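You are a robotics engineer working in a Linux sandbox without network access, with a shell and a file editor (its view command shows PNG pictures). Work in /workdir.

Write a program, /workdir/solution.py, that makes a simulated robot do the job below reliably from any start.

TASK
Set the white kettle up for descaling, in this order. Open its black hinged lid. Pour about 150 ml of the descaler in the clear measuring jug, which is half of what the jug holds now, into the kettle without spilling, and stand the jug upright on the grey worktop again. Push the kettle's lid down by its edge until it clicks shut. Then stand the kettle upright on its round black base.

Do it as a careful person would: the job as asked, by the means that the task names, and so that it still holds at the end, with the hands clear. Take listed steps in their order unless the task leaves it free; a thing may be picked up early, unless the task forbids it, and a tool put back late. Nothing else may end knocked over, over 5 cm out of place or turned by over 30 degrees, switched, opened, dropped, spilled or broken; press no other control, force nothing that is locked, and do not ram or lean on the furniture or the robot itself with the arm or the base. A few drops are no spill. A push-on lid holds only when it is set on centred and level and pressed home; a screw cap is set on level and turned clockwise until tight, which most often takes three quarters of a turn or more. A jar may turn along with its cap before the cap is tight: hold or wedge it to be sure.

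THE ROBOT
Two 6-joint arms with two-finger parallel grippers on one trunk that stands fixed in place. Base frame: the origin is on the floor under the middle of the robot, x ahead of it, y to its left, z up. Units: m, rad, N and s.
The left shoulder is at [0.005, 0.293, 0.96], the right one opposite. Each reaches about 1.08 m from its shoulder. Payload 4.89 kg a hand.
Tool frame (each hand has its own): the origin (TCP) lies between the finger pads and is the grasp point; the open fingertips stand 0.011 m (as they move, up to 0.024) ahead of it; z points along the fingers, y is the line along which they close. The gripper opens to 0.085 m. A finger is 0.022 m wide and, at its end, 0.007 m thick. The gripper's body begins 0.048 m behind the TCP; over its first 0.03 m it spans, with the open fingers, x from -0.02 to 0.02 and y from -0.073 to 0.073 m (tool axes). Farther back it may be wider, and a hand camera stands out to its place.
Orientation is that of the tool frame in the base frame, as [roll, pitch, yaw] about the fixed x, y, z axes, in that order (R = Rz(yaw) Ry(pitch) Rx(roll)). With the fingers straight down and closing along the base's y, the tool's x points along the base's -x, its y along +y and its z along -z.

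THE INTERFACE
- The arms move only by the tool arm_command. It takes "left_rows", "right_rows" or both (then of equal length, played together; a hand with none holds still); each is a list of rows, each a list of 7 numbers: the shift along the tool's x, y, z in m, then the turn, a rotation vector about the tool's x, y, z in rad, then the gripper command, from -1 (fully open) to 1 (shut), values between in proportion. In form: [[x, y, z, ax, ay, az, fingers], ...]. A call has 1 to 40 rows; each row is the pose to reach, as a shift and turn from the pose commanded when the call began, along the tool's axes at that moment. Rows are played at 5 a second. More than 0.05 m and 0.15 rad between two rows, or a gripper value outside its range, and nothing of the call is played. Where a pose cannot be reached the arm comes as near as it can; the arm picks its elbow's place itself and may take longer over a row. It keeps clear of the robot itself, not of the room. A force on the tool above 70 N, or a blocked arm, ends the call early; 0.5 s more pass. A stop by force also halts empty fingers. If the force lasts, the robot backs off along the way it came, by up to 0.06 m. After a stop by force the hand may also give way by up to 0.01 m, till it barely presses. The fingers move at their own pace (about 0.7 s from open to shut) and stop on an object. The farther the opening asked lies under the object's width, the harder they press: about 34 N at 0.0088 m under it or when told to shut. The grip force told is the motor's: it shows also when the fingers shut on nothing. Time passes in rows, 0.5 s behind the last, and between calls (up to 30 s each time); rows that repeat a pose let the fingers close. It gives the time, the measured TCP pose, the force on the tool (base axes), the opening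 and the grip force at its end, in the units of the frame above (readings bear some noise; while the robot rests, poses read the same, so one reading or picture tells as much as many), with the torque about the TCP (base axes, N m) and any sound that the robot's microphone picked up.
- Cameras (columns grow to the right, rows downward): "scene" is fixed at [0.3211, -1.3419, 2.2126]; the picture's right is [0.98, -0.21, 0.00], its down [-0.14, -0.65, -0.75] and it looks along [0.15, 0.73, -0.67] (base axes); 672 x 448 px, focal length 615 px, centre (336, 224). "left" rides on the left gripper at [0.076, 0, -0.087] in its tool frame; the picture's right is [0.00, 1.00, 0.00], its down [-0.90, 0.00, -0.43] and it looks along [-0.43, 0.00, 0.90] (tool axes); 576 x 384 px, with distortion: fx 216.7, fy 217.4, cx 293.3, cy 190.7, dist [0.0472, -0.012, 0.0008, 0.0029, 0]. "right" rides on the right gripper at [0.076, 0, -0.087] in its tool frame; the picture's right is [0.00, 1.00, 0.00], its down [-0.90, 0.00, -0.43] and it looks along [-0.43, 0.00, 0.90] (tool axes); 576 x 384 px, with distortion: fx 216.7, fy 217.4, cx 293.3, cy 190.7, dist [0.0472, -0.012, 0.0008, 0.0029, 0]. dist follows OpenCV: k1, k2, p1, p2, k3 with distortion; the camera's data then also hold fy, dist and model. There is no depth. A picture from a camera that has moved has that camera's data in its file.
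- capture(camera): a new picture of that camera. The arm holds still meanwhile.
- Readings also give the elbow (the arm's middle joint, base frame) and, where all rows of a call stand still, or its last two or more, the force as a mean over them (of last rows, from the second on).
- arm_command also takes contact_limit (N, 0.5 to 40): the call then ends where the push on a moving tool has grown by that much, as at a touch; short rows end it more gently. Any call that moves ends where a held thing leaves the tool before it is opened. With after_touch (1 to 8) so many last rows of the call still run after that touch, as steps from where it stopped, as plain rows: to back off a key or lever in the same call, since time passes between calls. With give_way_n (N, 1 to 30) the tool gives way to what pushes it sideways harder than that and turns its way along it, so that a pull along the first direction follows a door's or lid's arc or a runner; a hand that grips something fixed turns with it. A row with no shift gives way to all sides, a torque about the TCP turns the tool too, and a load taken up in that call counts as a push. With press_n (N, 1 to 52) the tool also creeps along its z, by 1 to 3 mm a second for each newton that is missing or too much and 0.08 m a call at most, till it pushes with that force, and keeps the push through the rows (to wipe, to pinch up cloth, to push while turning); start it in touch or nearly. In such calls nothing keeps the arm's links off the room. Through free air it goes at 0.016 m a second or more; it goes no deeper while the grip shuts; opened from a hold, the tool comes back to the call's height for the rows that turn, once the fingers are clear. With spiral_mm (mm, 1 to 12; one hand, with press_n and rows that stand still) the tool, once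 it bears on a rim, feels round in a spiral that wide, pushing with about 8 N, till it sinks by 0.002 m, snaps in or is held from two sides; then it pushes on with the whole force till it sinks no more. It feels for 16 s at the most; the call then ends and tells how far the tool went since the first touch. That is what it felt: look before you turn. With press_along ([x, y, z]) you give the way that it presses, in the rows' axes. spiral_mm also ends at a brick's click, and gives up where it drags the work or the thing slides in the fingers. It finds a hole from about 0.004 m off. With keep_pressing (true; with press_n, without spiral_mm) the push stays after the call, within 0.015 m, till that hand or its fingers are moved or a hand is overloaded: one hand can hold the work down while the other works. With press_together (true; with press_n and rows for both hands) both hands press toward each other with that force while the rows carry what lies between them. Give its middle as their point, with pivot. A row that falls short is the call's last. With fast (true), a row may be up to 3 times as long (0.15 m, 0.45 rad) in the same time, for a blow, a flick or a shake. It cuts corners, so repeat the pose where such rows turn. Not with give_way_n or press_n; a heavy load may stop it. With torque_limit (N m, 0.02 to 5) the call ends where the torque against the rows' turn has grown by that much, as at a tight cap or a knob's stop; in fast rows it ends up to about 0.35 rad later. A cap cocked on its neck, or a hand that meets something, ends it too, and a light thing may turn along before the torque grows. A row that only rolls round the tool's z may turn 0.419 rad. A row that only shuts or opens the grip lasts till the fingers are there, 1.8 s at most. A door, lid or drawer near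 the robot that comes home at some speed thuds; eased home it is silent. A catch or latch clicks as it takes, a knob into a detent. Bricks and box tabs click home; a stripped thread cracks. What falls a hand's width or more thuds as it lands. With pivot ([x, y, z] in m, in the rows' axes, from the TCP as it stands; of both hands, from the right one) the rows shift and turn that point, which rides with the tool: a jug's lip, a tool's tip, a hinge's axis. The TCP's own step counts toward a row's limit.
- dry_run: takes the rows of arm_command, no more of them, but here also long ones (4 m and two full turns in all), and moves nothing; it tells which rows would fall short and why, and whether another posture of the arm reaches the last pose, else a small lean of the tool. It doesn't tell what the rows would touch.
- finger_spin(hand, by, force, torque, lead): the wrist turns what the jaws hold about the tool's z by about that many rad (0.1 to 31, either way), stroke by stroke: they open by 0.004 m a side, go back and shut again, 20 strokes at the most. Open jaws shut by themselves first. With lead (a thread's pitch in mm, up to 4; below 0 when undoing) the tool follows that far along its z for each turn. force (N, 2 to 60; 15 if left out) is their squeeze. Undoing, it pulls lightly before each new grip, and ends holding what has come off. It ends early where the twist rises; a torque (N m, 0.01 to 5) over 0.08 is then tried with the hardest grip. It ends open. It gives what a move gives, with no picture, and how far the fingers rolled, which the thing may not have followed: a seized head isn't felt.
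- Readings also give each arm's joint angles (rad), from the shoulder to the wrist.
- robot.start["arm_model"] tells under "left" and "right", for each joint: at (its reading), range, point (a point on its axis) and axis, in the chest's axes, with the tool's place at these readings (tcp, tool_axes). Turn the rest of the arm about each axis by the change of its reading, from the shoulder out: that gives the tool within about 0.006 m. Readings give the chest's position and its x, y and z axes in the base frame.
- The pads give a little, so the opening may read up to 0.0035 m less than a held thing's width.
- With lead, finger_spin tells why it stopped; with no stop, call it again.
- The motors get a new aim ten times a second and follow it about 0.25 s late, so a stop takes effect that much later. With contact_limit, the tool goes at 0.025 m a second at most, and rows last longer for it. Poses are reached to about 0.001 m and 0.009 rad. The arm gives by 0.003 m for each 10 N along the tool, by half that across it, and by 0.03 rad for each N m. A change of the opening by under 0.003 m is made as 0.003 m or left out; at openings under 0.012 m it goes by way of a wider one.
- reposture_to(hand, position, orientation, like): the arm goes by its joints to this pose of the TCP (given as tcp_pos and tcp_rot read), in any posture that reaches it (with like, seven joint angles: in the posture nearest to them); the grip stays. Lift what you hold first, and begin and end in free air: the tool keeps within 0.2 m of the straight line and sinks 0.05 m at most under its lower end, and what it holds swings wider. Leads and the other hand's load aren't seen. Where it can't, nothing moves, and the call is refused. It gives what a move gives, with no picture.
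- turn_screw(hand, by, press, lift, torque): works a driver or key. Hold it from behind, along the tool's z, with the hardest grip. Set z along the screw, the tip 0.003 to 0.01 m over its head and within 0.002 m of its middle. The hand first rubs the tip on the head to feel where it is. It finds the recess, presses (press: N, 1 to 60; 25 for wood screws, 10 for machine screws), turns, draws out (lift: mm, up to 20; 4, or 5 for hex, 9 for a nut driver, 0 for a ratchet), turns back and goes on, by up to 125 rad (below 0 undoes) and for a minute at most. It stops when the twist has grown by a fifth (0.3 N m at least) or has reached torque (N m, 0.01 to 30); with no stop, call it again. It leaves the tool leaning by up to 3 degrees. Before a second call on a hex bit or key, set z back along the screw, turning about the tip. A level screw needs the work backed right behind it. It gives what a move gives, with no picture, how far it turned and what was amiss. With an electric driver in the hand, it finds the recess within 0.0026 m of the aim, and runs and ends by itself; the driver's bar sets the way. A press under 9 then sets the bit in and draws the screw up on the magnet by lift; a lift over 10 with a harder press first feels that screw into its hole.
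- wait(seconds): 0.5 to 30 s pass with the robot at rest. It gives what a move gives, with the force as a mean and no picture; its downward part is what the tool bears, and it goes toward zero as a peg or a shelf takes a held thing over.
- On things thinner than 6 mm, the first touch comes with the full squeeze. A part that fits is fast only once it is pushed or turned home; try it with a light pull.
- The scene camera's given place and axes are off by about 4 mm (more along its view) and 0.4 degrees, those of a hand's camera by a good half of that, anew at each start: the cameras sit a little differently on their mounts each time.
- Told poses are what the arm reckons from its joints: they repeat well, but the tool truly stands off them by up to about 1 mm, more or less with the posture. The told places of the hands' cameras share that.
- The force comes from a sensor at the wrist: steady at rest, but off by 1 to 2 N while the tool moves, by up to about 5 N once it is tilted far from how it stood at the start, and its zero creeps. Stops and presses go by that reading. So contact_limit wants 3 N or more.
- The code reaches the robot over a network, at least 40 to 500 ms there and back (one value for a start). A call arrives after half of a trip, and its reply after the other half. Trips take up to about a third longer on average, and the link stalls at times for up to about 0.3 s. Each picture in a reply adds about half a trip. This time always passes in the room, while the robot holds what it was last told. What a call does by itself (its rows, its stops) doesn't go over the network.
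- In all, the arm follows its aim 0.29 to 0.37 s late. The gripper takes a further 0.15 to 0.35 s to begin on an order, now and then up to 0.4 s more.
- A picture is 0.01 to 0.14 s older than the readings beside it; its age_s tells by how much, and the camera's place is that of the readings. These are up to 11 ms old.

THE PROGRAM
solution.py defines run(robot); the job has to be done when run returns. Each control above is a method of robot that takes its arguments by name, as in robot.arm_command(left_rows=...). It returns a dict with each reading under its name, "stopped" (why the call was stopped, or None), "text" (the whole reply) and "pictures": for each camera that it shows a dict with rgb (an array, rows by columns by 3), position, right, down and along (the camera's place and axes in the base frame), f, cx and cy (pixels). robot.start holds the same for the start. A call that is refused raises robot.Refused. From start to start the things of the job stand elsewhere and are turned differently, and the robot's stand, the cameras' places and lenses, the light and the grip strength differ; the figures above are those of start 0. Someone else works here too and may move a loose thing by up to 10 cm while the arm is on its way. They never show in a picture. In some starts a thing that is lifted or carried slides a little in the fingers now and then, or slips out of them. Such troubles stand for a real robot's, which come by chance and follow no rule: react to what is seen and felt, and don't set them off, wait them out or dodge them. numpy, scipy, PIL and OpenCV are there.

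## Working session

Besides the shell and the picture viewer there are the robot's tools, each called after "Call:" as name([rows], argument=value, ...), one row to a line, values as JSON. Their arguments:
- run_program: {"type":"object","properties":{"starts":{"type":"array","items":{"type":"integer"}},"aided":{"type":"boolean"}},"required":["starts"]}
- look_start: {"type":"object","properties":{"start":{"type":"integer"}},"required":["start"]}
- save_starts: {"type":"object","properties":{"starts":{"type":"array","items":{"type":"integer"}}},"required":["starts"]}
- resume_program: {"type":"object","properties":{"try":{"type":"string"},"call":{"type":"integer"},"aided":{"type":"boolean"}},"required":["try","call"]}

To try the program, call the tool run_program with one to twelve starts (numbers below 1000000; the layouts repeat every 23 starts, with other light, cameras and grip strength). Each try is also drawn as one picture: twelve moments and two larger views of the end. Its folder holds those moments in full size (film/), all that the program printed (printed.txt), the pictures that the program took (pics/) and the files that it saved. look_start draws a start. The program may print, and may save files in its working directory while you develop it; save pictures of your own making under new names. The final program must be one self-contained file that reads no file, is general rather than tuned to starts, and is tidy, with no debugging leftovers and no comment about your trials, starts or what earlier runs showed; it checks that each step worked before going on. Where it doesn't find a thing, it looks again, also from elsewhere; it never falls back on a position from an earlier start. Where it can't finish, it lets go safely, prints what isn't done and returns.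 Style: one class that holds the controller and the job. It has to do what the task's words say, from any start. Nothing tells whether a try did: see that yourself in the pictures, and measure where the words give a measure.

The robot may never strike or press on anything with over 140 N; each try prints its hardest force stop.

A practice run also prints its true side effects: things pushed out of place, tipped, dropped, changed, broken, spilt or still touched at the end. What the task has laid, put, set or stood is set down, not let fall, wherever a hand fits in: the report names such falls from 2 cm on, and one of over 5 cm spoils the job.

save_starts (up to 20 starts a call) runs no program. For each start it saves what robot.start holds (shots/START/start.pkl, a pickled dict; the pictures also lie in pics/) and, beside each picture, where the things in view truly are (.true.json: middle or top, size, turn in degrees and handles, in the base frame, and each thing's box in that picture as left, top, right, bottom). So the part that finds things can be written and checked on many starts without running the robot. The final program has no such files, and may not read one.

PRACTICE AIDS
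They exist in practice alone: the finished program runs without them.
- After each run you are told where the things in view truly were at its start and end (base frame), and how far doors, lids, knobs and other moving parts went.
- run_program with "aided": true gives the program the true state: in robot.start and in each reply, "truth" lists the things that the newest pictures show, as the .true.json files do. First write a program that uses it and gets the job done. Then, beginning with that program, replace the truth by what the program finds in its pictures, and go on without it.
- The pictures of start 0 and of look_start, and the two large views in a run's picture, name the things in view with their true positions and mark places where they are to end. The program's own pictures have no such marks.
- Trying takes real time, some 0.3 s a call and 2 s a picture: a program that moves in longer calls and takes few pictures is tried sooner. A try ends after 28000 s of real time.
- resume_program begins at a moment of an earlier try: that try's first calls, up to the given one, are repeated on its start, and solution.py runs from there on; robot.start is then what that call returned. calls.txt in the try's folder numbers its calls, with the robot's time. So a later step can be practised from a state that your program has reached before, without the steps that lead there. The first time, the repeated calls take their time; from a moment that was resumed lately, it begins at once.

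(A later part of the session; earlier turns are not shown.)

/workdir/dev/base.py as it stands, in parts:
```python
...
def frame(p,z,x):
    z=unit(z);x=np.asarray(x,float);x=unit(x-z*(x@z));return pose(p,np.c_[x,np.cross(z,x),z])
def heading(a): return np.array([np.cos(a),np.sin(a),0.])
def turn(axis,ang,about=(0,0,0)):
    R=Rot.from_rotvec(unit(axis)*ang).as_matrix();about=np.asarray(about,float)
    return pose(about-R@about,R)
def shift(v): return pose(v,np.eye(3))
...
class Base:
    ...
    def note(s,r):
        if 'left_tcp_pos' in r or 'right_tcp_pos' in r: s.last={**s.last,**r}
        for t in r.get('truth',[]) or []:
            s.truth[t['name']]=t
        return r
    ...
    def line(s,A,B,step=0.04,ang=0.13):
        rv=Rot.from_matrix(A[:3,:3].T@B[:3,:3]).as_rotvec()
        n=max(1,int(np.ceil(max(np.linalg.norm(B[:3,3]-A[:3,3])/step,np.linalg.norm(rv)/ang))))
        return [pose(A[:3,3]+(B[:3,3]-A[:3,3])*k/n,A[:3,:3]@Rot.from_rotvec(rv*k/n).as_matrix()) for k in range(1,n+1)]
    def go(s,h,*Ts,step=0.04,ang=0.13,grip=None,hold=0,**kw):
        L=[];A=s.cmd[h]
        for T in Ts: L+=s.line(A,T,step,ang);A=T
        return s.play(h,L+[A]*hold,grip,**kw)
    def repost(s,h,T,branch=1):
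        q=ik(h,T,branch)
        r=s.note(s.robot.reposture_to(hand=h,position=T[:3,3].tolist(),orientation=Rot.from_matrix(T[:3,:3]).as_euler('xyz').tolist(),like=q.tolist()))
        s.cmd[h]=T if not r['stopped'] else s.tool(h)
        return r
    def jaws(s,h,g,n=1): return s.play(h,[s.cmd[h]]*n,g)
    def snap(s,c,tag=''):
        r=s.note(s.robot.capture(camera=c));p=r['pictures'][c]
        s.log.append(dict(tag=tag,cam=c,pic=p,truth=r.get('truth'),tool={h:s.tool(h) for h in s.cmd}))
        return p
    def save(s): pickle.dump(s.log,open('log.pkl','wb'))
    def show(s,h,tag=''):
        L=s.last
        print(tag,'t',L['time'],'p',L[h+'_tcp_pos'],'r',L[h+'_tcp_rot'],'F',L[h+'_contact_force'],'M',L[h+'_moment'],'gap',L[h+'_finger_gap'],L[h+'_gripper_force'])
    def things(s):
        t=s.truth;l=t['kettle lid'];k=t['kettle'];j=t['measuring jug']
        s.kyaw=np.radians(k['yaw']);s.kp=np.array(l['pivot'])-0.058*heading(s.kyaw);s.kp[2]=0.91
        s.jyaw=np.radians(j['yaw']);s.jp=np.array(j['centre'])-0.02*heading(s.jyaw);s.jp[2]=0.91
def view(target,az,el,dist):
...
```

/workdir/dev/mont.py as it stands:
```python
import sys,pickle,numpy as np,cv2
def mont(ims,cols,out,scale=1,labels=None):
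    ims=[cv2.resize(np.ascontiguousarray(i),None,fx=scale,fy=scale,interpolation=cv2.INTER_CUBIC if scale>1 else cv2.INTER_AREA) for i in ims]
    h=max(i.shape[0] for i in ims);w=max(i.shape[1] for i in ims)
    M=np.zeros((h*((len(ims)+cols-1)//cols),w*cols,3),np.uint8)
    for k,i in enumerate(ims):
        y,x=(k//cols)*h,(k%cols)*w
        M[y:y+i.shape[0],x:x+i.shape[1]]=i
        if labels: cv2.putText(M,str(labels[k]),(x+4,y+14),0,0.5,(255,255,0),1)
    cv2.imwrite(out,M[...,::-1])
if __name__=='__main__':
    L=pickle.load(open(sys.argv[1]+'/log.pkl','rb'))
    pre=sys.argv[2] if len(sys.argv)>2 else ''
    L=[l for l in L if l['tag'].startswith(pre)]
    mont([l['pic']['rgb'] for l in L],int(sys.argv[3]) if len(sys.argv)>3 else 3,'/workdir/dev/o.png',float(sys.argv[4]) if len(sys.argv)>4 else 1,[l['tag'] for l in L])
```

View /workdir/dev/o.png

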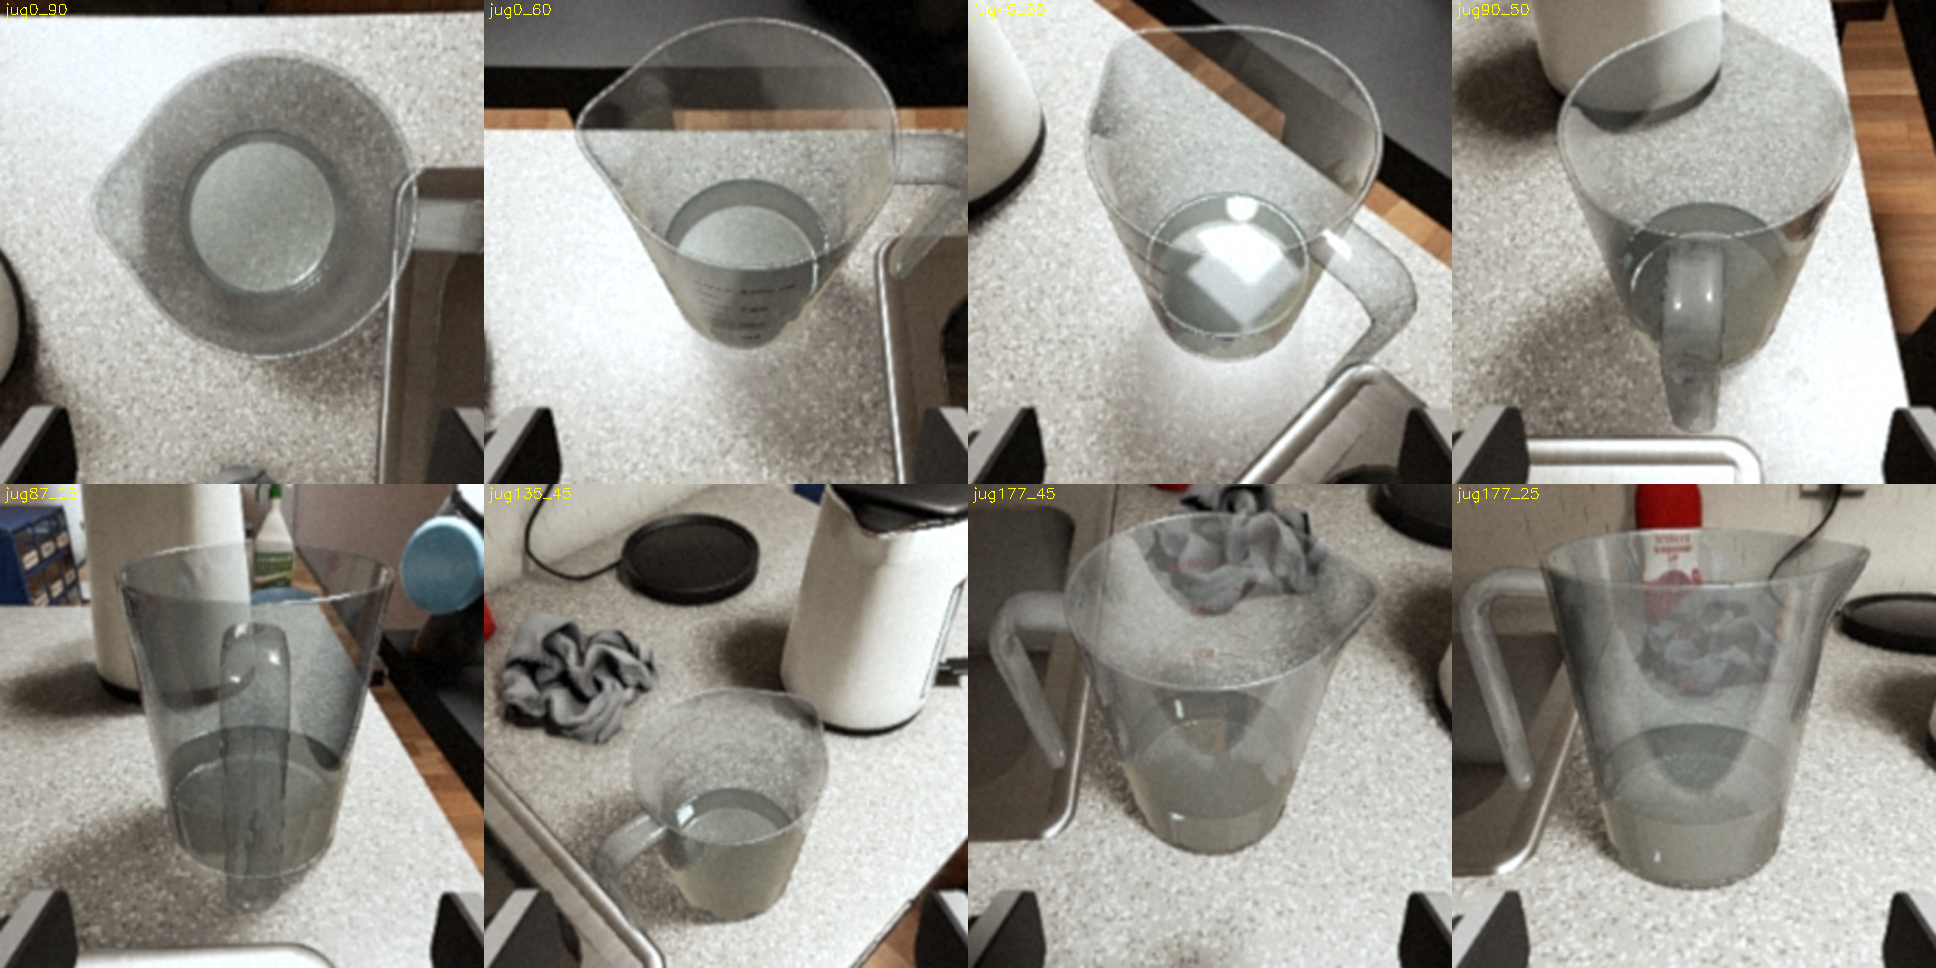

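View /workdir/dev/o2.png

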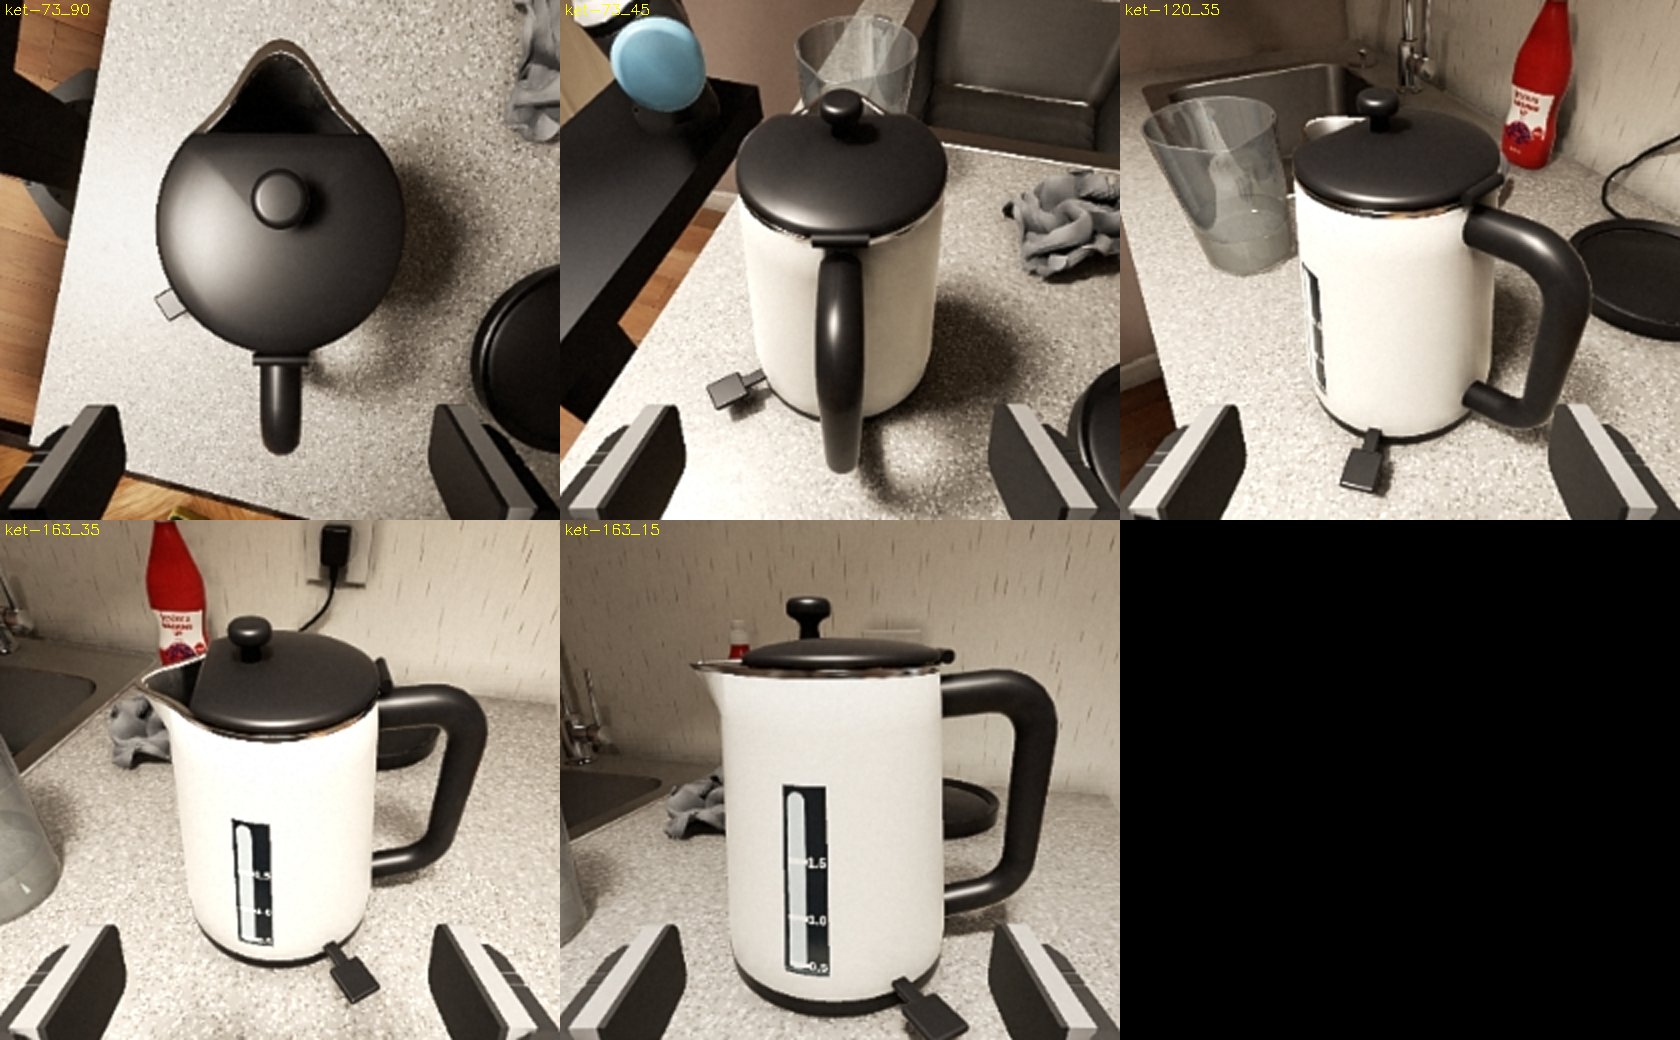

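```bash
cd /workdir; cat > dev/geo.py <<'E'
import numpy as np,cv2,pickle,sys
sys.path.insert(0,'/workdir/dev')
from mont import mont
from base import *
def project(pic,P):
    P=np.asarray(P,float);d=P-pic['position']
    z=d@pic['along'];x=d@pic['right']/z;y=d@pic['down']/z
    if 'dist' in pic:
        k1,k2,p1,p2,k3=pic['dist'];r2=np.minimum(x*x+y*y,4);g=1+r2*(k1+r2*(k2+r2*k3))
        x,y=x*g+2*p1*x*y+p2*(r2+2*x*x),y*g+p1*(r2+2*y*y)+2*p2*x*y
    return np.stack([pic['f']*x+pic['cx'],pic.get('fy',pic['f'])*y+pic['cy']],-1)
def ray(pic,uv):
    K=np.array([[pic['f'],0,pic['cx']],[0,pic.get('fy',pic['f']),pic['cy']],[0,0,1]])
    xy=cv2.undistortPoints(np.array(uv,float).reshape(-1,1,2),K,np.array(pic.get('dist',np.zeros(5))))[:,0]
    d=xy[:,:1]*pic['right']+xy[:,1:]*pic['down']+pic['along'];return d/np.linalg.norm(d,axis=1,keepdims=True)
def rect(pic,o,a,b,ar,br,res=0.0004,grid=0.02):
    A=np.arange(ar[0],ar[1],res);B=np.arange(br[1],br[0],-res)
    P=o+A[None,:,None]*a+B[:,None,None]*b
    uv=project(pic,P).astype(np.float32)
    im=cv2.remap(pic['rgb'],uv[...,0],uv[...,1],cv2.INTER_CUBIC)
    if grid:
        ov=im.copy()
        for g in np.arange(np.ceil(ar[0]/grid)*grid,ar[1],grid):
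            x=int(round((g-ar[0])/res));cv2.line(ov,(x,0),(x,len(B)),(0,255,255),1);cv2.putText(im,'%d'%round(g*1000),(x+1,len(B)-4),0,0.4,(255,0,0),1);cv2.putText(ov,'%d'%round(g*1000),(x+1,len(B)-4),0,0.4,(255,0,0),1)
        for g in np.arange(np.ceil(br[0]/grid)*grid,br[1],grid):
            y=int(round((br[1]-g)/res));cv2.line(ov,(0,y),(len(A),y),(0,255,255),1);cv2.putText(im,'%d'%round(g*1000),(1,y-2),0,0.4,(255,0,0),1);cv2.putText(ov,'%d'%round(g*1000),(1,y-2),0,0.4,(255,0,0),1)
        im=cv2.addWeighted(im,0.7,ov,0.3,0)
    return im
def load(run): return {l['tag']:l for l in pickle.load(open(f'/workdir/runs/{run}/log.pkl','rb'))}
E
python3 - <<'E'
import sys;sys.path.insert(0,'/workdir/dev')
from geo import *
L=load('005_start0')
ky=np.radians(-73);kp=np.array([0.5272,-0.0502,0.91]);h=heading(ky)
jy=np.radians(87);jp=np.array([0.464,0.215,0.91])-0.014*heading(jy);g=heading(jy)
ims=[rect(L['ket-163_15']['pic'],kp,h,Z,(-0.11,0.15),(-0.01,0.25)),
rect(L['ket-73_90']['pic'],kp+Z*0.2,h,np.cross(Z,h),(-0.11,0.15),(-0.13,0.13)),
rect(L['jug177_25']['pic'],jp,g,Z,(-0.11,0.15),(-0.06,0.2)),
rect(L['jug0_90']['pic'],jp+Z*0.145,g,np.cross(Z,g),(-0.11,0.15),(-0.13,0.13)),]
mont(ims,2,'/workdir/dev/o.png')
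E
```

```text
(no output)
```

View /workdir/dev/o.png

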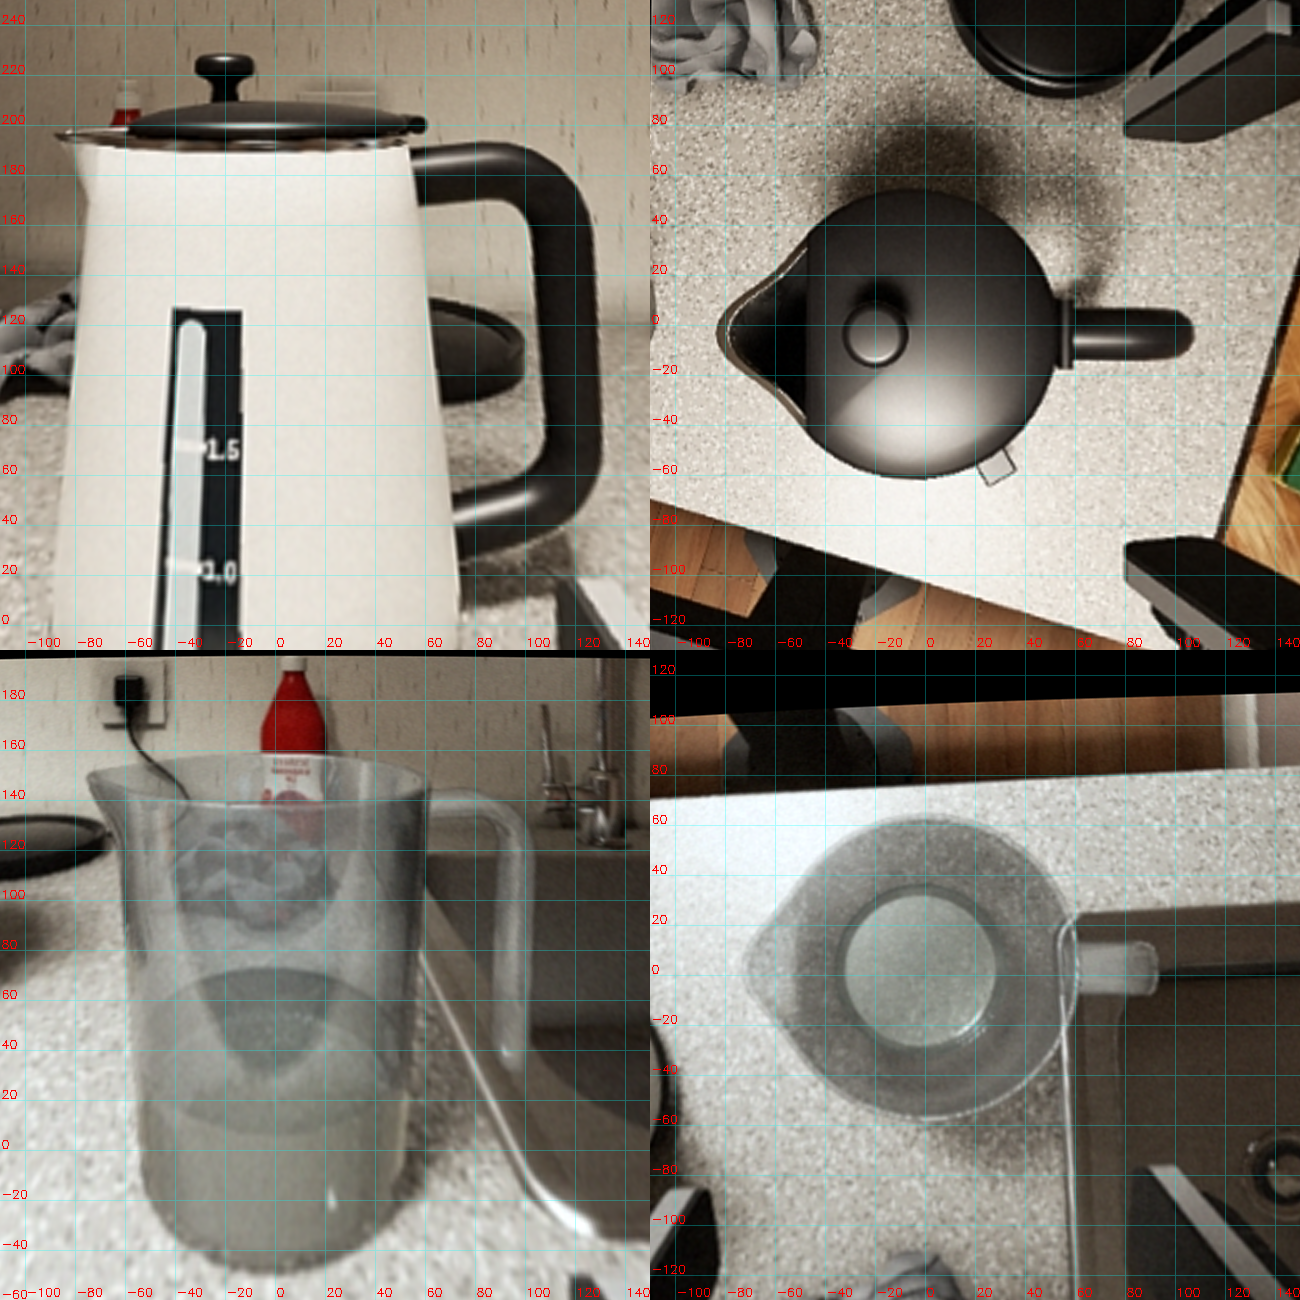

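```bash
cd /workdir; sed -i "s/l\['pivot'\])-0.058\*heading(s.kyaw)/l['pivot'])-0.0585*heading(s.kyaw)/; s/-0.02\*heading(s.jyaw)/-0.0145*heading(s.jyaw)/" dev/base.py
cat > dev/e2.py <<'E'
def gv(gap): return float(np.clip(1-2*gap/0.0853,-1,1))
def run(robot):
    s=Base(robot);s.things();H='right'
    h=heading(s.kyaw);side=np.cross(Z,h);piv=s.kp+0.0585*h+0.199*Z
    s.go('left',shift([-0.05,0.2,0.05])@s.cmd['left'])
    knob=s.kp-0.016*h+0.2235*Z
    G=frame(knob+0.011*Z,-Z,-h)
    G=turn(side,np.radians(-20),knob)@G
    G=shift([0,0,0.002])@G
    s.go(H,shift([0,0,0.08])@G,grip=gv(0.05));s.snap(H,'pre')
    s.go(H,G,step=0.015,contact_limit=6);s.show(H,'down')
    s.jaws(H,1);s.show(H,'grip');s.snap(H,'grip')
    for a in [1,2,4,6,9,12,20,30,45,60,75,80]:
        s.go(H,turn(side,np.radians(a),piv)@G,step=0.008,ang=0.06);s.show(H,str(a));print(s.truth['kettle lid']['now'],s.truth['kettle']['centre'],s.truth['kettle']['tilt'],[l for l in s.last['text'].split('\n') if 'sound' in l or 'click' in l])
        if a in(12,45,80): s.snap('scene','a%d'%a);s.snap(H,'a%d'%a);print(s.truth['kettle lid']['now'])
    s.jaws(H,gv(0.05));s.go(H,s.cmd[H]@shift([0,0,-0.08]));s.snap(H,'open');print(s.truth['kettle lid'])
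    s.save()
E
cat dev/base.py dev/e2.py > solution.py
```

```text
(no output)
```

Call:
run_program(starts=[0], aided=true)

```text
start 0: the program ran to its end; ended at 30 s after 27 calls; force stops 0; side effects: none; picture: runs/006_start0/film.png
truly, at the start (base frame, m): kettle lid middle [0.527, -0.05, 1.109], turned to -0.0 degrees (shut 0.0, open 82.0); measuring jug middle [0.464, 0.215, 0.982], turned 87.0 degrees; kettle middle [0.535, -0.077, 1.008], turned -73.0 degrees; sink unit worktop top [0.649, -0.025, 0.91], turned -90.0 degrees; kettle base top [0.818, -0.075, 0.927], turned -155.0 degrees; kettle switch middle [0.45, -0.128, 0.932], turned to -0.0 degrees (shut 0.0, open 14.0)
truly, at the end (base frame, m): kettle lid middle [0.542, -0.097, 1.166], turned to 82.0 degrees (shut 0.0, open 82.0); measuring jug middle [0.464, 0.215, 0.982], turned 87.0 degrees; kettle middle [0.535, -0.076, 1.008], turned -73.0 degrees; sink unit worktop top [0.649, -0.025, 0.91], turned -90.0 degrees; kettle base top [0.818, -0.075, 0.927], turned -155.0 degrees; kettle switch middle [0.45, -0.127, 0.932], turned to 0.0 degrees (shut 0.0, open 14.0); kettle base middle [0.818, -0.075, 0.921], turned -65.0 degrees; box of wood screws middle [0.861, -0.37, 1.506], turned -90.0 degrees; kettle plug middle [0.949, 0.01, 1.08], turned -90.0 degrees
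truly, parts that move: kettle lid turns from 0 (shut) to 82 (open) degrees: -0 at the start, -0 to 82 on the way, 82 at the end; kettle switch turns from 0 (shut) to 14 (open) degrees: -0 at the start, -0 to -0 on the way, 0 at the end; top sink unit drawer slides from 0 (shut) to 475 (open) mm: 0 at the start, 0 to 0 on the way, 0 at the end
down t 9.0 p [0.5211, -0.0311, 1.1463] r [-3.138, 0.353, 1.873] F [-0.1, -0.5, 0.5] M [0.03, -0.03, 0.01] gap 0.05 0.0
grip t 10.5 p [0.5212, -0.0311, 1.1463] r [-3.14, 0.353, 1.868] F [0.2, -0.5, 0.0] M [0.06, -0.35, 0.19] gap 0.0235 34.3
1 t 11.7 p [0.5213, -0.0319, 1.1469] r [-3.14, 0.335, 1.867] F [0.0, -0.5, -0.3] M [-0.03, -0.13, 0.1] gap 0.0235 34.1
0.6 [0.535, -0.077, 1.008] 0 []
2 t 12.6 p [0.5216, -0.0324, 1.1486] r [-3.14, 0.314, 1.869] F [0.2, 1.1, -0.6] M [-0.04, -0.08, 0.11] gap 0.0235 33.4
1.7 [0.535, -0.077, 1.008] 0 []
4 t 13.6 p [0.5221, -0.034, 1.1514] r [-3.14, 0.278, 1.869] F [-2.6, 1.4, 1.6] M [-0.12, 0.21, -0.09] gap 0.0235 33.7
4.0 [0.535, -0.077, 1.008] 0 []
6 t 14.5 p [0.5225, -0.0351, 1.1537] r [-3.14, 0.246, 1.869] F [-0.3, 1.1, -0.1] M [-0.1, 0.01, 0.05] gap 0.0235 33.5
5.6 [0.535, -0.077, 1.008] 0 []
9 t 15.5 p [0.5232, -0.0377, 1.1576] r [-3.14, 0.188, 1.869] F [0.0, 0.9, -1.0] M [-0.09, 0.13, 0.03] gap 0.0235 34.1
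8.9 [0.535, -0.077, 1.008] 0 []
12 t 16.4 p [0.5243, -0.0403, 1.1613] r [3.141, 0.139, 1.871] F [-2.8, 0.2, -0.1] M [-0.17, 0.1, 0.02] gap 0.0235 33.7
12.0 [0.535, -0.077, 1.008] 0 []
12.0
20 t 18.2 p [0.5267, -0.0478, 1.1701] r [-3.142, 0.002, 1.869] F [0.6, 1.1, -1.5] M [-0.11, -0.08, 0.16] gap 0.0235 33.8
19.7 [0.535, -0.077, 1.008] 0 []
30 t 19.5 p [0.5299, -0.059, 1.1799] r [3.14, -0.176, 1.869] F [0.9, 0.6, -1.3] M [-0.32, 0.33, 0.19] gap 0.0235 33.7
30.0 [0.535, -0.077, 1.008] 0 []
45 t 21.2 p [0.5356, -0.0779, 1.19] r [3.138, -0.433, 1.871] F [-0.7, 2.2, -3.7] M [-0.12, -0.15, 0.02] gap 0.0235 33.2
44.8 [0.535, -0.077, 1.008] 0 []
45.0
60 t 23.4 p [0.5418, -0.0989, 1.1946] r [3.135, -0.698, 1.868] F [-0.7, 1.3, -5.0] M [-0.02, -0.11, 0.13] gap 0.0235 33.7
60.2 [0.535, -0.076, 1.008] 0 []
75 t 25.2 p [0.549, -0.1207, 1.1936] r [3.131, -0.96, 1.878] F [1.3, 3.4, -6.6] M [0.03, -0.02, 0.11] gap 0.0235 33.7
75.6 [0.535, -0.076, 1.008] 0 []
80 t 26.3 p [0.551, -0.1276, 1.1917] r [3.129, -1.038, 1.88] F [-0.3, 2.2, -4.9] M [-0.12, 0.16, 0.27] gap 0.0235 33.8
80.3 [0.535, -0.076, 1.008] 0 []
80.4
{'name': 'kettle lid', 'centre': [0.542, -0.097, 1.166], 'handles': [[0.548, -0.117, 1.186]], 'moves': 'turns', 'axis': [0.96, 0.29, 0.0], 'pivot': [0.544, -0.105, 1.109], 'now': 82.0, 'shut_open': [0.0, 82.0]}
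```

```bash
cd /workdir; python3 dev/mont.py runs/006_start0 "" 3 0.9; grep -i -c "sound\|click" runs/006_start0/printed.txt
```

```text
0
```

View /workdir/dev/o.png

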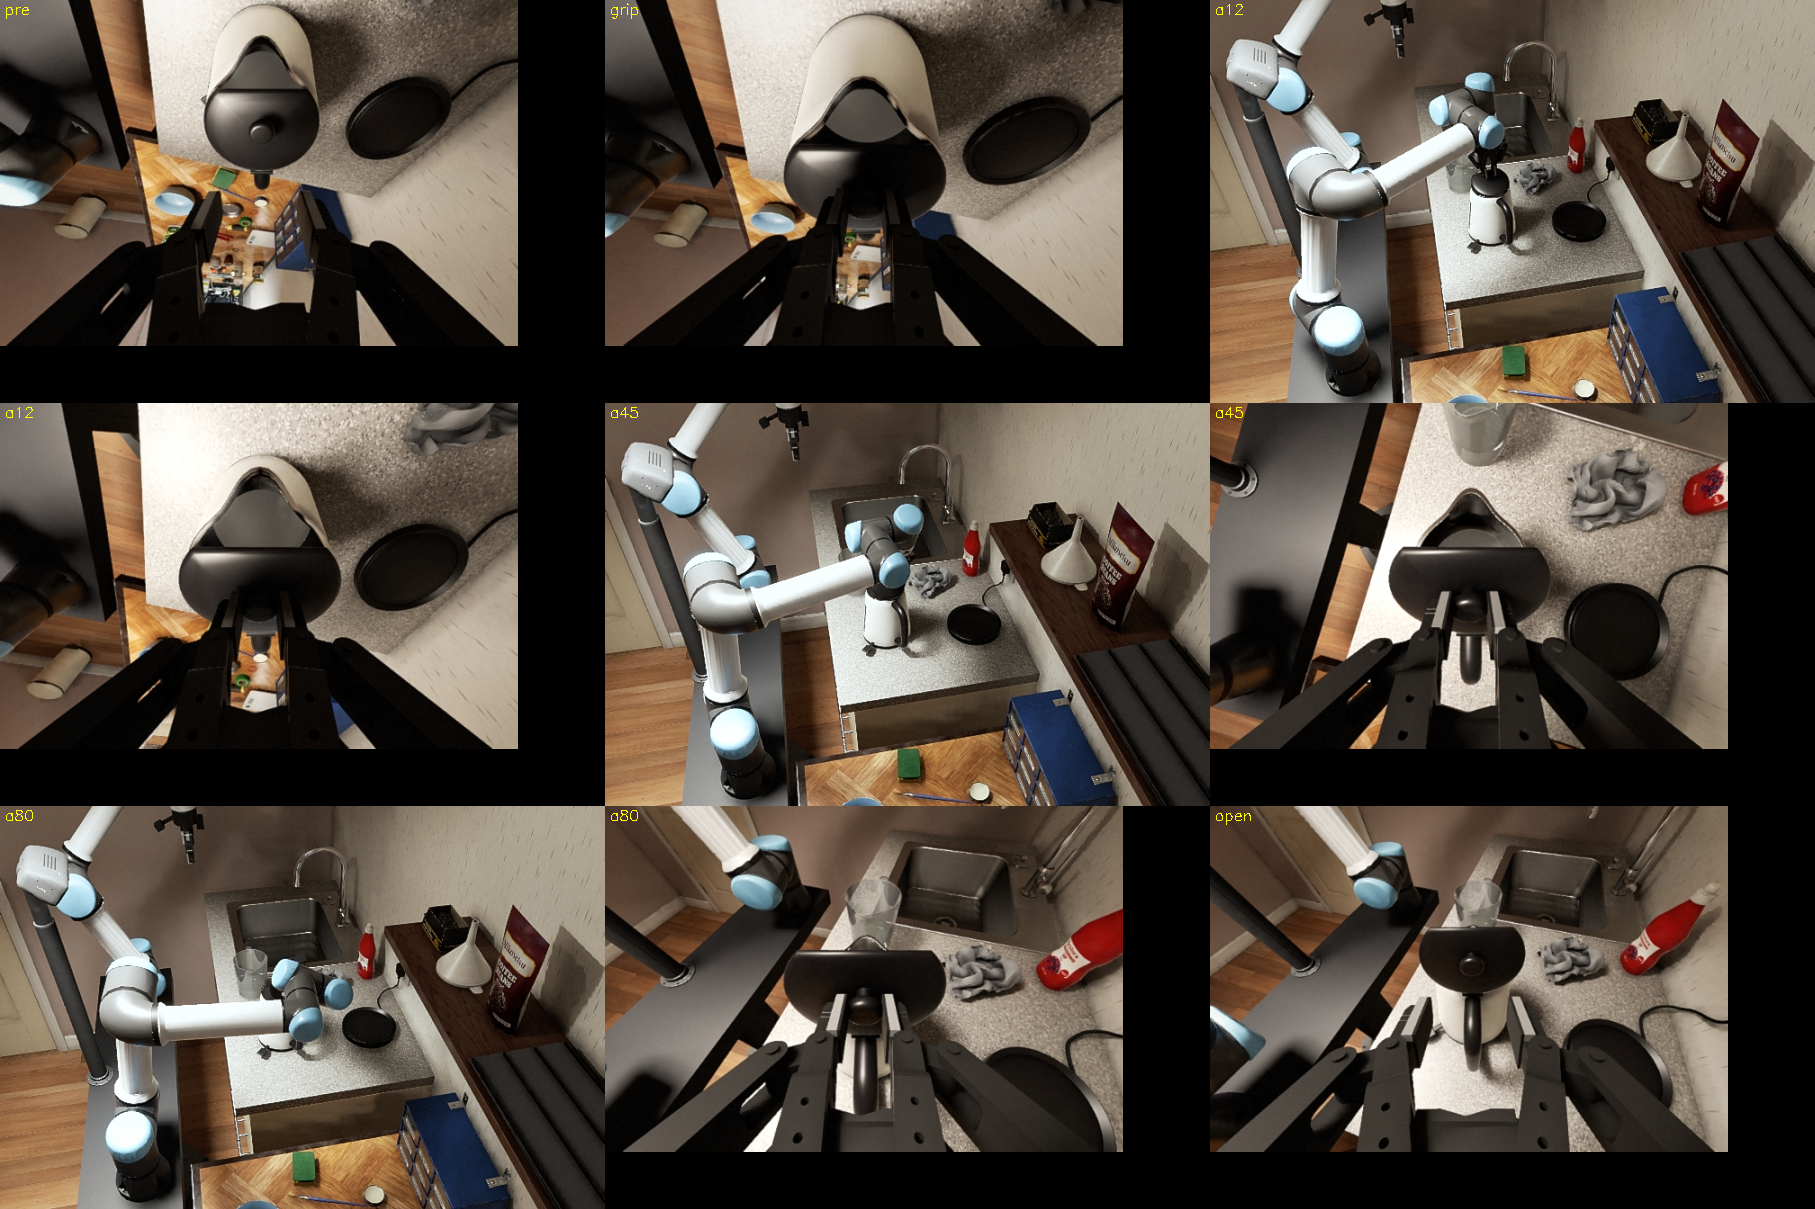

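```bash
cd /workdir; tail -3 runs/006_start0/calls.txt; cat > dev/e3.py <<'E'
def gv(gap): return float(np.clip(1-2*gap/0.0853,-1,1))
def weigh(s,H,tag,n=2):
    for i in range(n):
        r=s.note(s.robot.wait(seconds=3));print(tag,r['time'],r[H+'_mean force'],r[H+'_moment'],{k:v for k,v in s.truth['measuring jug'].items() if k in('centre','tilt','yaw')},r[H+'_finger_gap'])
def run(robot):
    s=Base(robot)
    s.go('right',shift([-0.15,-0.15,0.1])@s.cmd['right'],grip=-1)
    s.snap('scene')
    s.things();H='left'
    g=heading(s.jyaw);side=np.cross(Z,g)
    b=np.radians(45)
    z=-(g*np.cos(b)+Z*np.sin(b))
    G=frame(s.jp+0.097*g+0.112*Z,z,Z)
    up=shift([0,0,0.06])
    s.go(H,shift([0,0,0.1])@G@shift([0,0,-0.08]),grip=gv(0.05))
    s.go(H,up@G);weigh(s,H,'empty',3)
    s.go(H,G@shift([0,0,-0.06]));s.snap(H,'pre')
    s.go(H,G,step=0.015,contact_limit=6);s.show(H,'down')
    s.jaws(H,1);s.show(H,'grip');s.snap(H,'grip')
    s.go(H,up@G,step=0.01);weigh(s,H,'full',3);s.snap(H,'lifted')
    lip=s.jp-0.072*g+0.145*Z
    d=-heading(s.kyaw)
    tgt=s.kp+0.025*d+0.23*Z
    A=shift(tgt-lip)@turn(Z,s.kyaw+np.pi-s.jyaw,lip)@G
    side=np.cross(Z,d)
    s.go(H,shift([0,0,0.2])@G,step=0.02)
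    s.go(H,shift(0.06*d+0.115*Z)@A,step=0.02,ang=0.06)
    s.go(H,turn(side,-np.radians(45),tgt)@shift(0*Z)@A if 0 else shift(0.04*d+0.05*Z)@turn(side,-np.radians(40),tgt)@A,step=0.02,ang=0.06)
    for a in [50,55,60,62,64,66,68,70,72]:
        s.go(H,turn(side,-np.radians(a),tgt)@A,step=0.01,ang=0.02);weigh(s,H,'tilt%d'%a,1)
        if a in(50,62,68): s.snap(H,'t%d'%a)
        if a==66: s.snap('scene','t%d'%a)
    print(s.last['text'],s.truth['measuring jug'],s.truth['kettle'])
    s.go(H,shift(0.04*d+0.05*Z)@turn(side,-np.radians(40),tgt)@A,shift(0.06*d+0.115*Z)@A,shift([0,0,0.2])@G,up@G,step=0.02,ang=0.06)
    weigh(s,H,'after',3);s.snap(H,'after')
    s.go(H,shift([0,0,-0.005])@G,step=0.01,contact_limit=5);s.show(H,'set')
    s.jaws(H,gv(0.05));s.go(H,s.cmd[H]@shift([0,0,-0.08]),up@G);weigh(s,H,'empty',2)
    s.save()
E
cat dev/base.py dev/e3.py > solution.py
```

```text
25 28.7 s arm_command
26 30.1 s arm_command
27 30.2 s capture
```

Call:
resume_program(try="runs/006_start0", call=27, aided=true)

```text
start 0: the program ran to its end; ended at 153 s after 52 calls; force stops 0; side effects: spilled 296 ml or g; something was spilt; picture: runs/007_start0/film.png
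truly, at the start (base frame, m): kettle lid middle [0.527, -0.05, 1.109], turned to -0.0 degrees (shut 0.0, open 82.0); measuring jug middle [0.464, 0.215, 0.982], turned 87.0 degrees; kettle middle [0.535, -0.077, 1.008], turned -73.0 degrees; sink unit worktop top [0.649, -0.025, 0.91], turned -90.0 degrees; kettle base top [0.818, -0.075, 0.927], turned -155.0 degrees; kettle switch middle [0.45, -0.128, 0.932], turned to -0.0 degrees (shut 0.0, open 14.0)
truly, at the end (base frame, m): kettle lid middle [0.542, -0.097, 1.166], turned to 81.8 degrees (shut 0.0, open 82.0); measuring jug middle [0.485, 0.303, 0.985], turned 84.0 degrees; kettle middle [0.535, -0.076, 1.008], turned -73.0 degrees; sink unit worktop top [0.649, -0.025, 0.91], turned -90.0 degrees; kettle base top [0.818, -0.075, 0.927], turned -155.0 degrees; crumpled cloth middle [0.723, 0.171, 0.942], turned -150.0 degrees; washing-up liquid middle [0.891, 0.215, 1.022], turned -80.0 degrees; tap spout middle [0.811, 0.56, 1.182], turned to 0.0 degrees (shut 0.0, open 60.0)
truly, parts that move: kettle lid turns from 0 (shut) to 82 (open) degrees: -0 at the start, -0 to 82 on the way, 81.8 at the end; kettle switch turns from 0 (shut) to 14 (open) degrees: -0 at the start, -0 to -0 on the way, 0 at the end; top sink unit drawer slides from 0 (shut) to 475 (open) mm: 0 at the start, 0 to 0 on the way, 0 at the end; tap spout turns from 0 (shut) to 60 (open) degrees: 0 at the start, 0 to 0 on the way, 0 at the end
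.23, -0.09, -3.41] [0.03, -0.19, -0.07] {'centre': [0.472, 0.131, 1.203], 'yaw': -72.0, 'tilt': 109} 0.0218
tilt68 112.7 [-0.99, 0.47, -3.68] [-0.07, -0.14, -0.05] {'centre': [0.473, 0.128, 1.209], 'yaw': -72.0, 'tilt': 111} 0.0218
tilt70 117.7 [-1.56, 0.06, -3.65] [0.0, -0.23, -0.1] {'centre': [0.473, 0.126, 1.214], 'yaw': -72.0, 'tilt': 113} 0.0218
tilt72 122.5 [-1.51, -0.42, -3.7] [0.11, -0.19, -0.1] {'centre': [0.475, 0.12, 1.215], 'yaw': -72.0, 'tilt': 112} 0.0218
time: 122.5
left_tcp_pos: [0.4956, 0.0555, 1.2901]
left_tcp_rot: [-3.14, 0.473, -1.273]
left_contact_force: [-1.4, -0.6, -3.8]
left_mean force: [-1.51, -0.42, -3.7]
left_moment: [0.11, -0.19, -0.1]
left_finger_gap: 0.0218
left_gripper_force: 34.0
left_joint angles: [0.585, 0.599, 0.0, 0.342, 0.565, 1.866, 2.51]
left_elbow: [0.256, 0.282, 1.311]
right_tcp_pos: [0.4206, -0.3436, 1.332]
right_tcp_rot: [3.142, -1.045, 1.867]
right_contact_force: [0.2, 2.1, -1.0]
right_mean force: [0.05, 2.3, -1.3]
right_moment: [0.07, 0.14, 0.08]
right_finger_gap: 0.0853
right_gripper_force: 0.1
right_joint angles: [-0.595, -0.009, 0.0, 1.19, 0.251, 0.997, 0.384]
right_elbow: [0.0611, -0.4121, 1.385]
chest position: [-0.0, -0.0001, 0.9598]
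chest axes: [[1.0, 0.0, 0.0], [0.0, 1.0, 0.0], [0.0, 0.0, 1.0]] {'name': 'measuring jug', 'centre': [0.475, 0.12, 1.215], 'size': [0.173, 0.12, 0.145], 'yaw': -72.0, 'tilt': 112, 'foot_top_z': [1.108, 1.323], 'handles': [[0.486, 0.086, 1.287]]} {'name': 'kettle', 'centre': [0.535, -0.076, 1.008], 'size': [0.219, 0.156, 0.196], 'yaw': -73.0, 'tilt': 0, 'foot_top_z': [0.91, 1.106], 'handles': [[0.562, -0.166, 1.023]]}
after 133.9 [-0.05, 5.2, 31.9] [-0.46, 0.14, 0.0] {'centre': [0.466, 0.249, 1.005], 'yaw': 86.0, 'tilt': 38} 0.0221
after 137.6 [0.14, 4.85, 30.52] [-0.47, 0.09, 0.01] {'centre': [0.466, 0.248, 1.005], 'yaw': 86.0, 'tilt': 38} 0.0218
after 141.2 [0.22, 4.59, 29.16] [-0.46, 0.09, 0.02] {'centre': [0.466, 0.248, 1.005], 'yaw': 86.0, 'tilt': 37} 0.0218
STOP stopped in row 1 (left hand): the force on the tool changed by as much as was asked; the commanded pose now lies on the row's line, as far along as the tool got
set t 142.5 p [0.4701, 0.3006, 1.0905] r [-3.127, -0.805, -1.628] F [0.5, -0.4, 2.1] M [0.11, 0.04, -0.02] gap 0.0218 33.7
empty 149.2 [-0.52, -0.15, 2.16] [0.16, -0.01, 0.08] {'centre': [0.485, 0.303, 0.985], 'yaw': 84.0, 'tilt': 0} 0.0503
empty 152.9 [-0.53, -0.14, 2.15] [0.19, -0.01, 0.08] {'centre': [0.485, 0.303, 0.985], 'yaw': 84.0, 'tilt': 0} 0.0503
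```

```bash
cd /workdir; head -22 runs/007_start0/printed.txt | cut -c1-220; python3 dev/mont.py runs/007_start0 "" 4 0.7
```

```text
empty 40.8 [0.08, -0.72, 1.67] [0.21, 0.06, 0.0] {'centre': [0.464, 0.215, 0.982], 'yaw': 87.0, 'tilt': 0} 0.0503
empty 44.4 [0.07, -0.7, 1.67] [0.17, 0.07, 0.0] {'centre': [0.464, 0.215, 0.982], 'yaw': 87.0, 'tilt': 0} 0.0503
empty 48.0 [0.01, -0.7, 1.69] [0.19, 0.04, 0.03] {'centre': [0.464, 0.215, 0.982], 'yaw': 87.0, 'tilt': 0} 0.0503
down t 52.6 p [0.4689, 0.2977, 1.0224] r [3.14, -0.785, -1.623] F [0.1, -0.8, 0.8] M [0.12, 0.08, -0.01] gap 0.0503 0.0
grip t 54.5 p [0.469, 0.2978, 1.0224] r [3.14, -0.785, -1.623] F [0.1, -0.7, 0.8] M [0.12, 0.08, 0.0] gap 0.0218 34.2
full 61.0 [-0.13, -0.1, -3.45] [0.5, 0.01, 0.02] {'centre': [0.464, 0.215, 1.041], 'yaw': 87.0, 'tilt': 0} 0.0218
full 64.6 [-0.14, -0.1, -3.45] [0.48, 0.03, 0.0] {'centre': [0.464, 0.215, 1.041], 'yaw': 87.0, 'tilt': 0} 0.0218
full 68.3 [-0.12, -0.14, -3.45] [0.5, 0.04, -0.01] {'centre': [0.464, 0.215, 1.041], 'yaw': 87.0, 'tilt': 0} 0.0218
tilt50 82.0 [-0.86, 0.43, -2.1] [-0.14, -0.12, -0.01] {'centre': [0.468, 0.141, 1.155], 'yaw': -66.0, 'tilt': 93} 0.0218
tilt55 87.6 [-1.08, 0.12, -2.52] [-0.09, -0.18, -0.03] {'centre': [0.469, 0.14, 1.171], 'yaw': -69.0, 'tilt': 98} 0.0218
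tilt60 93.0 [-0.94, 0.04, -2.77] [-0.05, -0.16, -0.04] {'centre': [0.471, 0.137, 1.186], 'yaw': -72.0, 'tilt': 103} 0.0218
tilt62 97.8 [-0.79, 0.32, -2.86] [-0.08, -0.13, -0.03] {'centre': [0.47, 0.134, 1.191], 'yaw': -71.0, 'tilt': 105} 0.0218
tilt64 102.8 [-1.36, -0.43, -3.36] [0.04, -0.21, -0.06] {'centre': [0.471, 0.133, 1.197], 'yaw': -71.0, 'tilt': 107} 0.0218
tilt66 107.5 [-1.23, -0.09, -3.41] [0.03, -0.19, -0.07] {'centre': [0.472, 0.131, 1.203], 'yaw': -72.0, 'tilt': 109} 0.0218
tilt68 112.7 [-0.99, 0.47, -3.68] [-0.07, -0.14, -0.05] {'centre': [0.473, 0.128, 1.209], 'yaw': -72.0, 'tilt': 111} 0.0218
tilt70 117.7 [-1.56, 0.06, -3.65] [0.0, -0.23, -0.1] {'centre': [0.473, 0.126, 1.214], 'yaw': -72.0, 'tilt': 113} 0.0218
tilt72 122.5 [-1.51, -0.42, -3.7] [0.11, -0.19, -0.1] {'centre': [0.475, 0.12, 1.215], 'yaw': -72.0, 'tilt': 112} 0.0218
time: 122.5
left_tcp_pos: [0.4956, 0.0555, 1.2901]
left_tcp_rot: [-3.14, 0.473, -1.273]
left_contact_force: [-1.4, -0.6, -3.8]
left_mean force: [-1.51, -0.42, -3.7]
```

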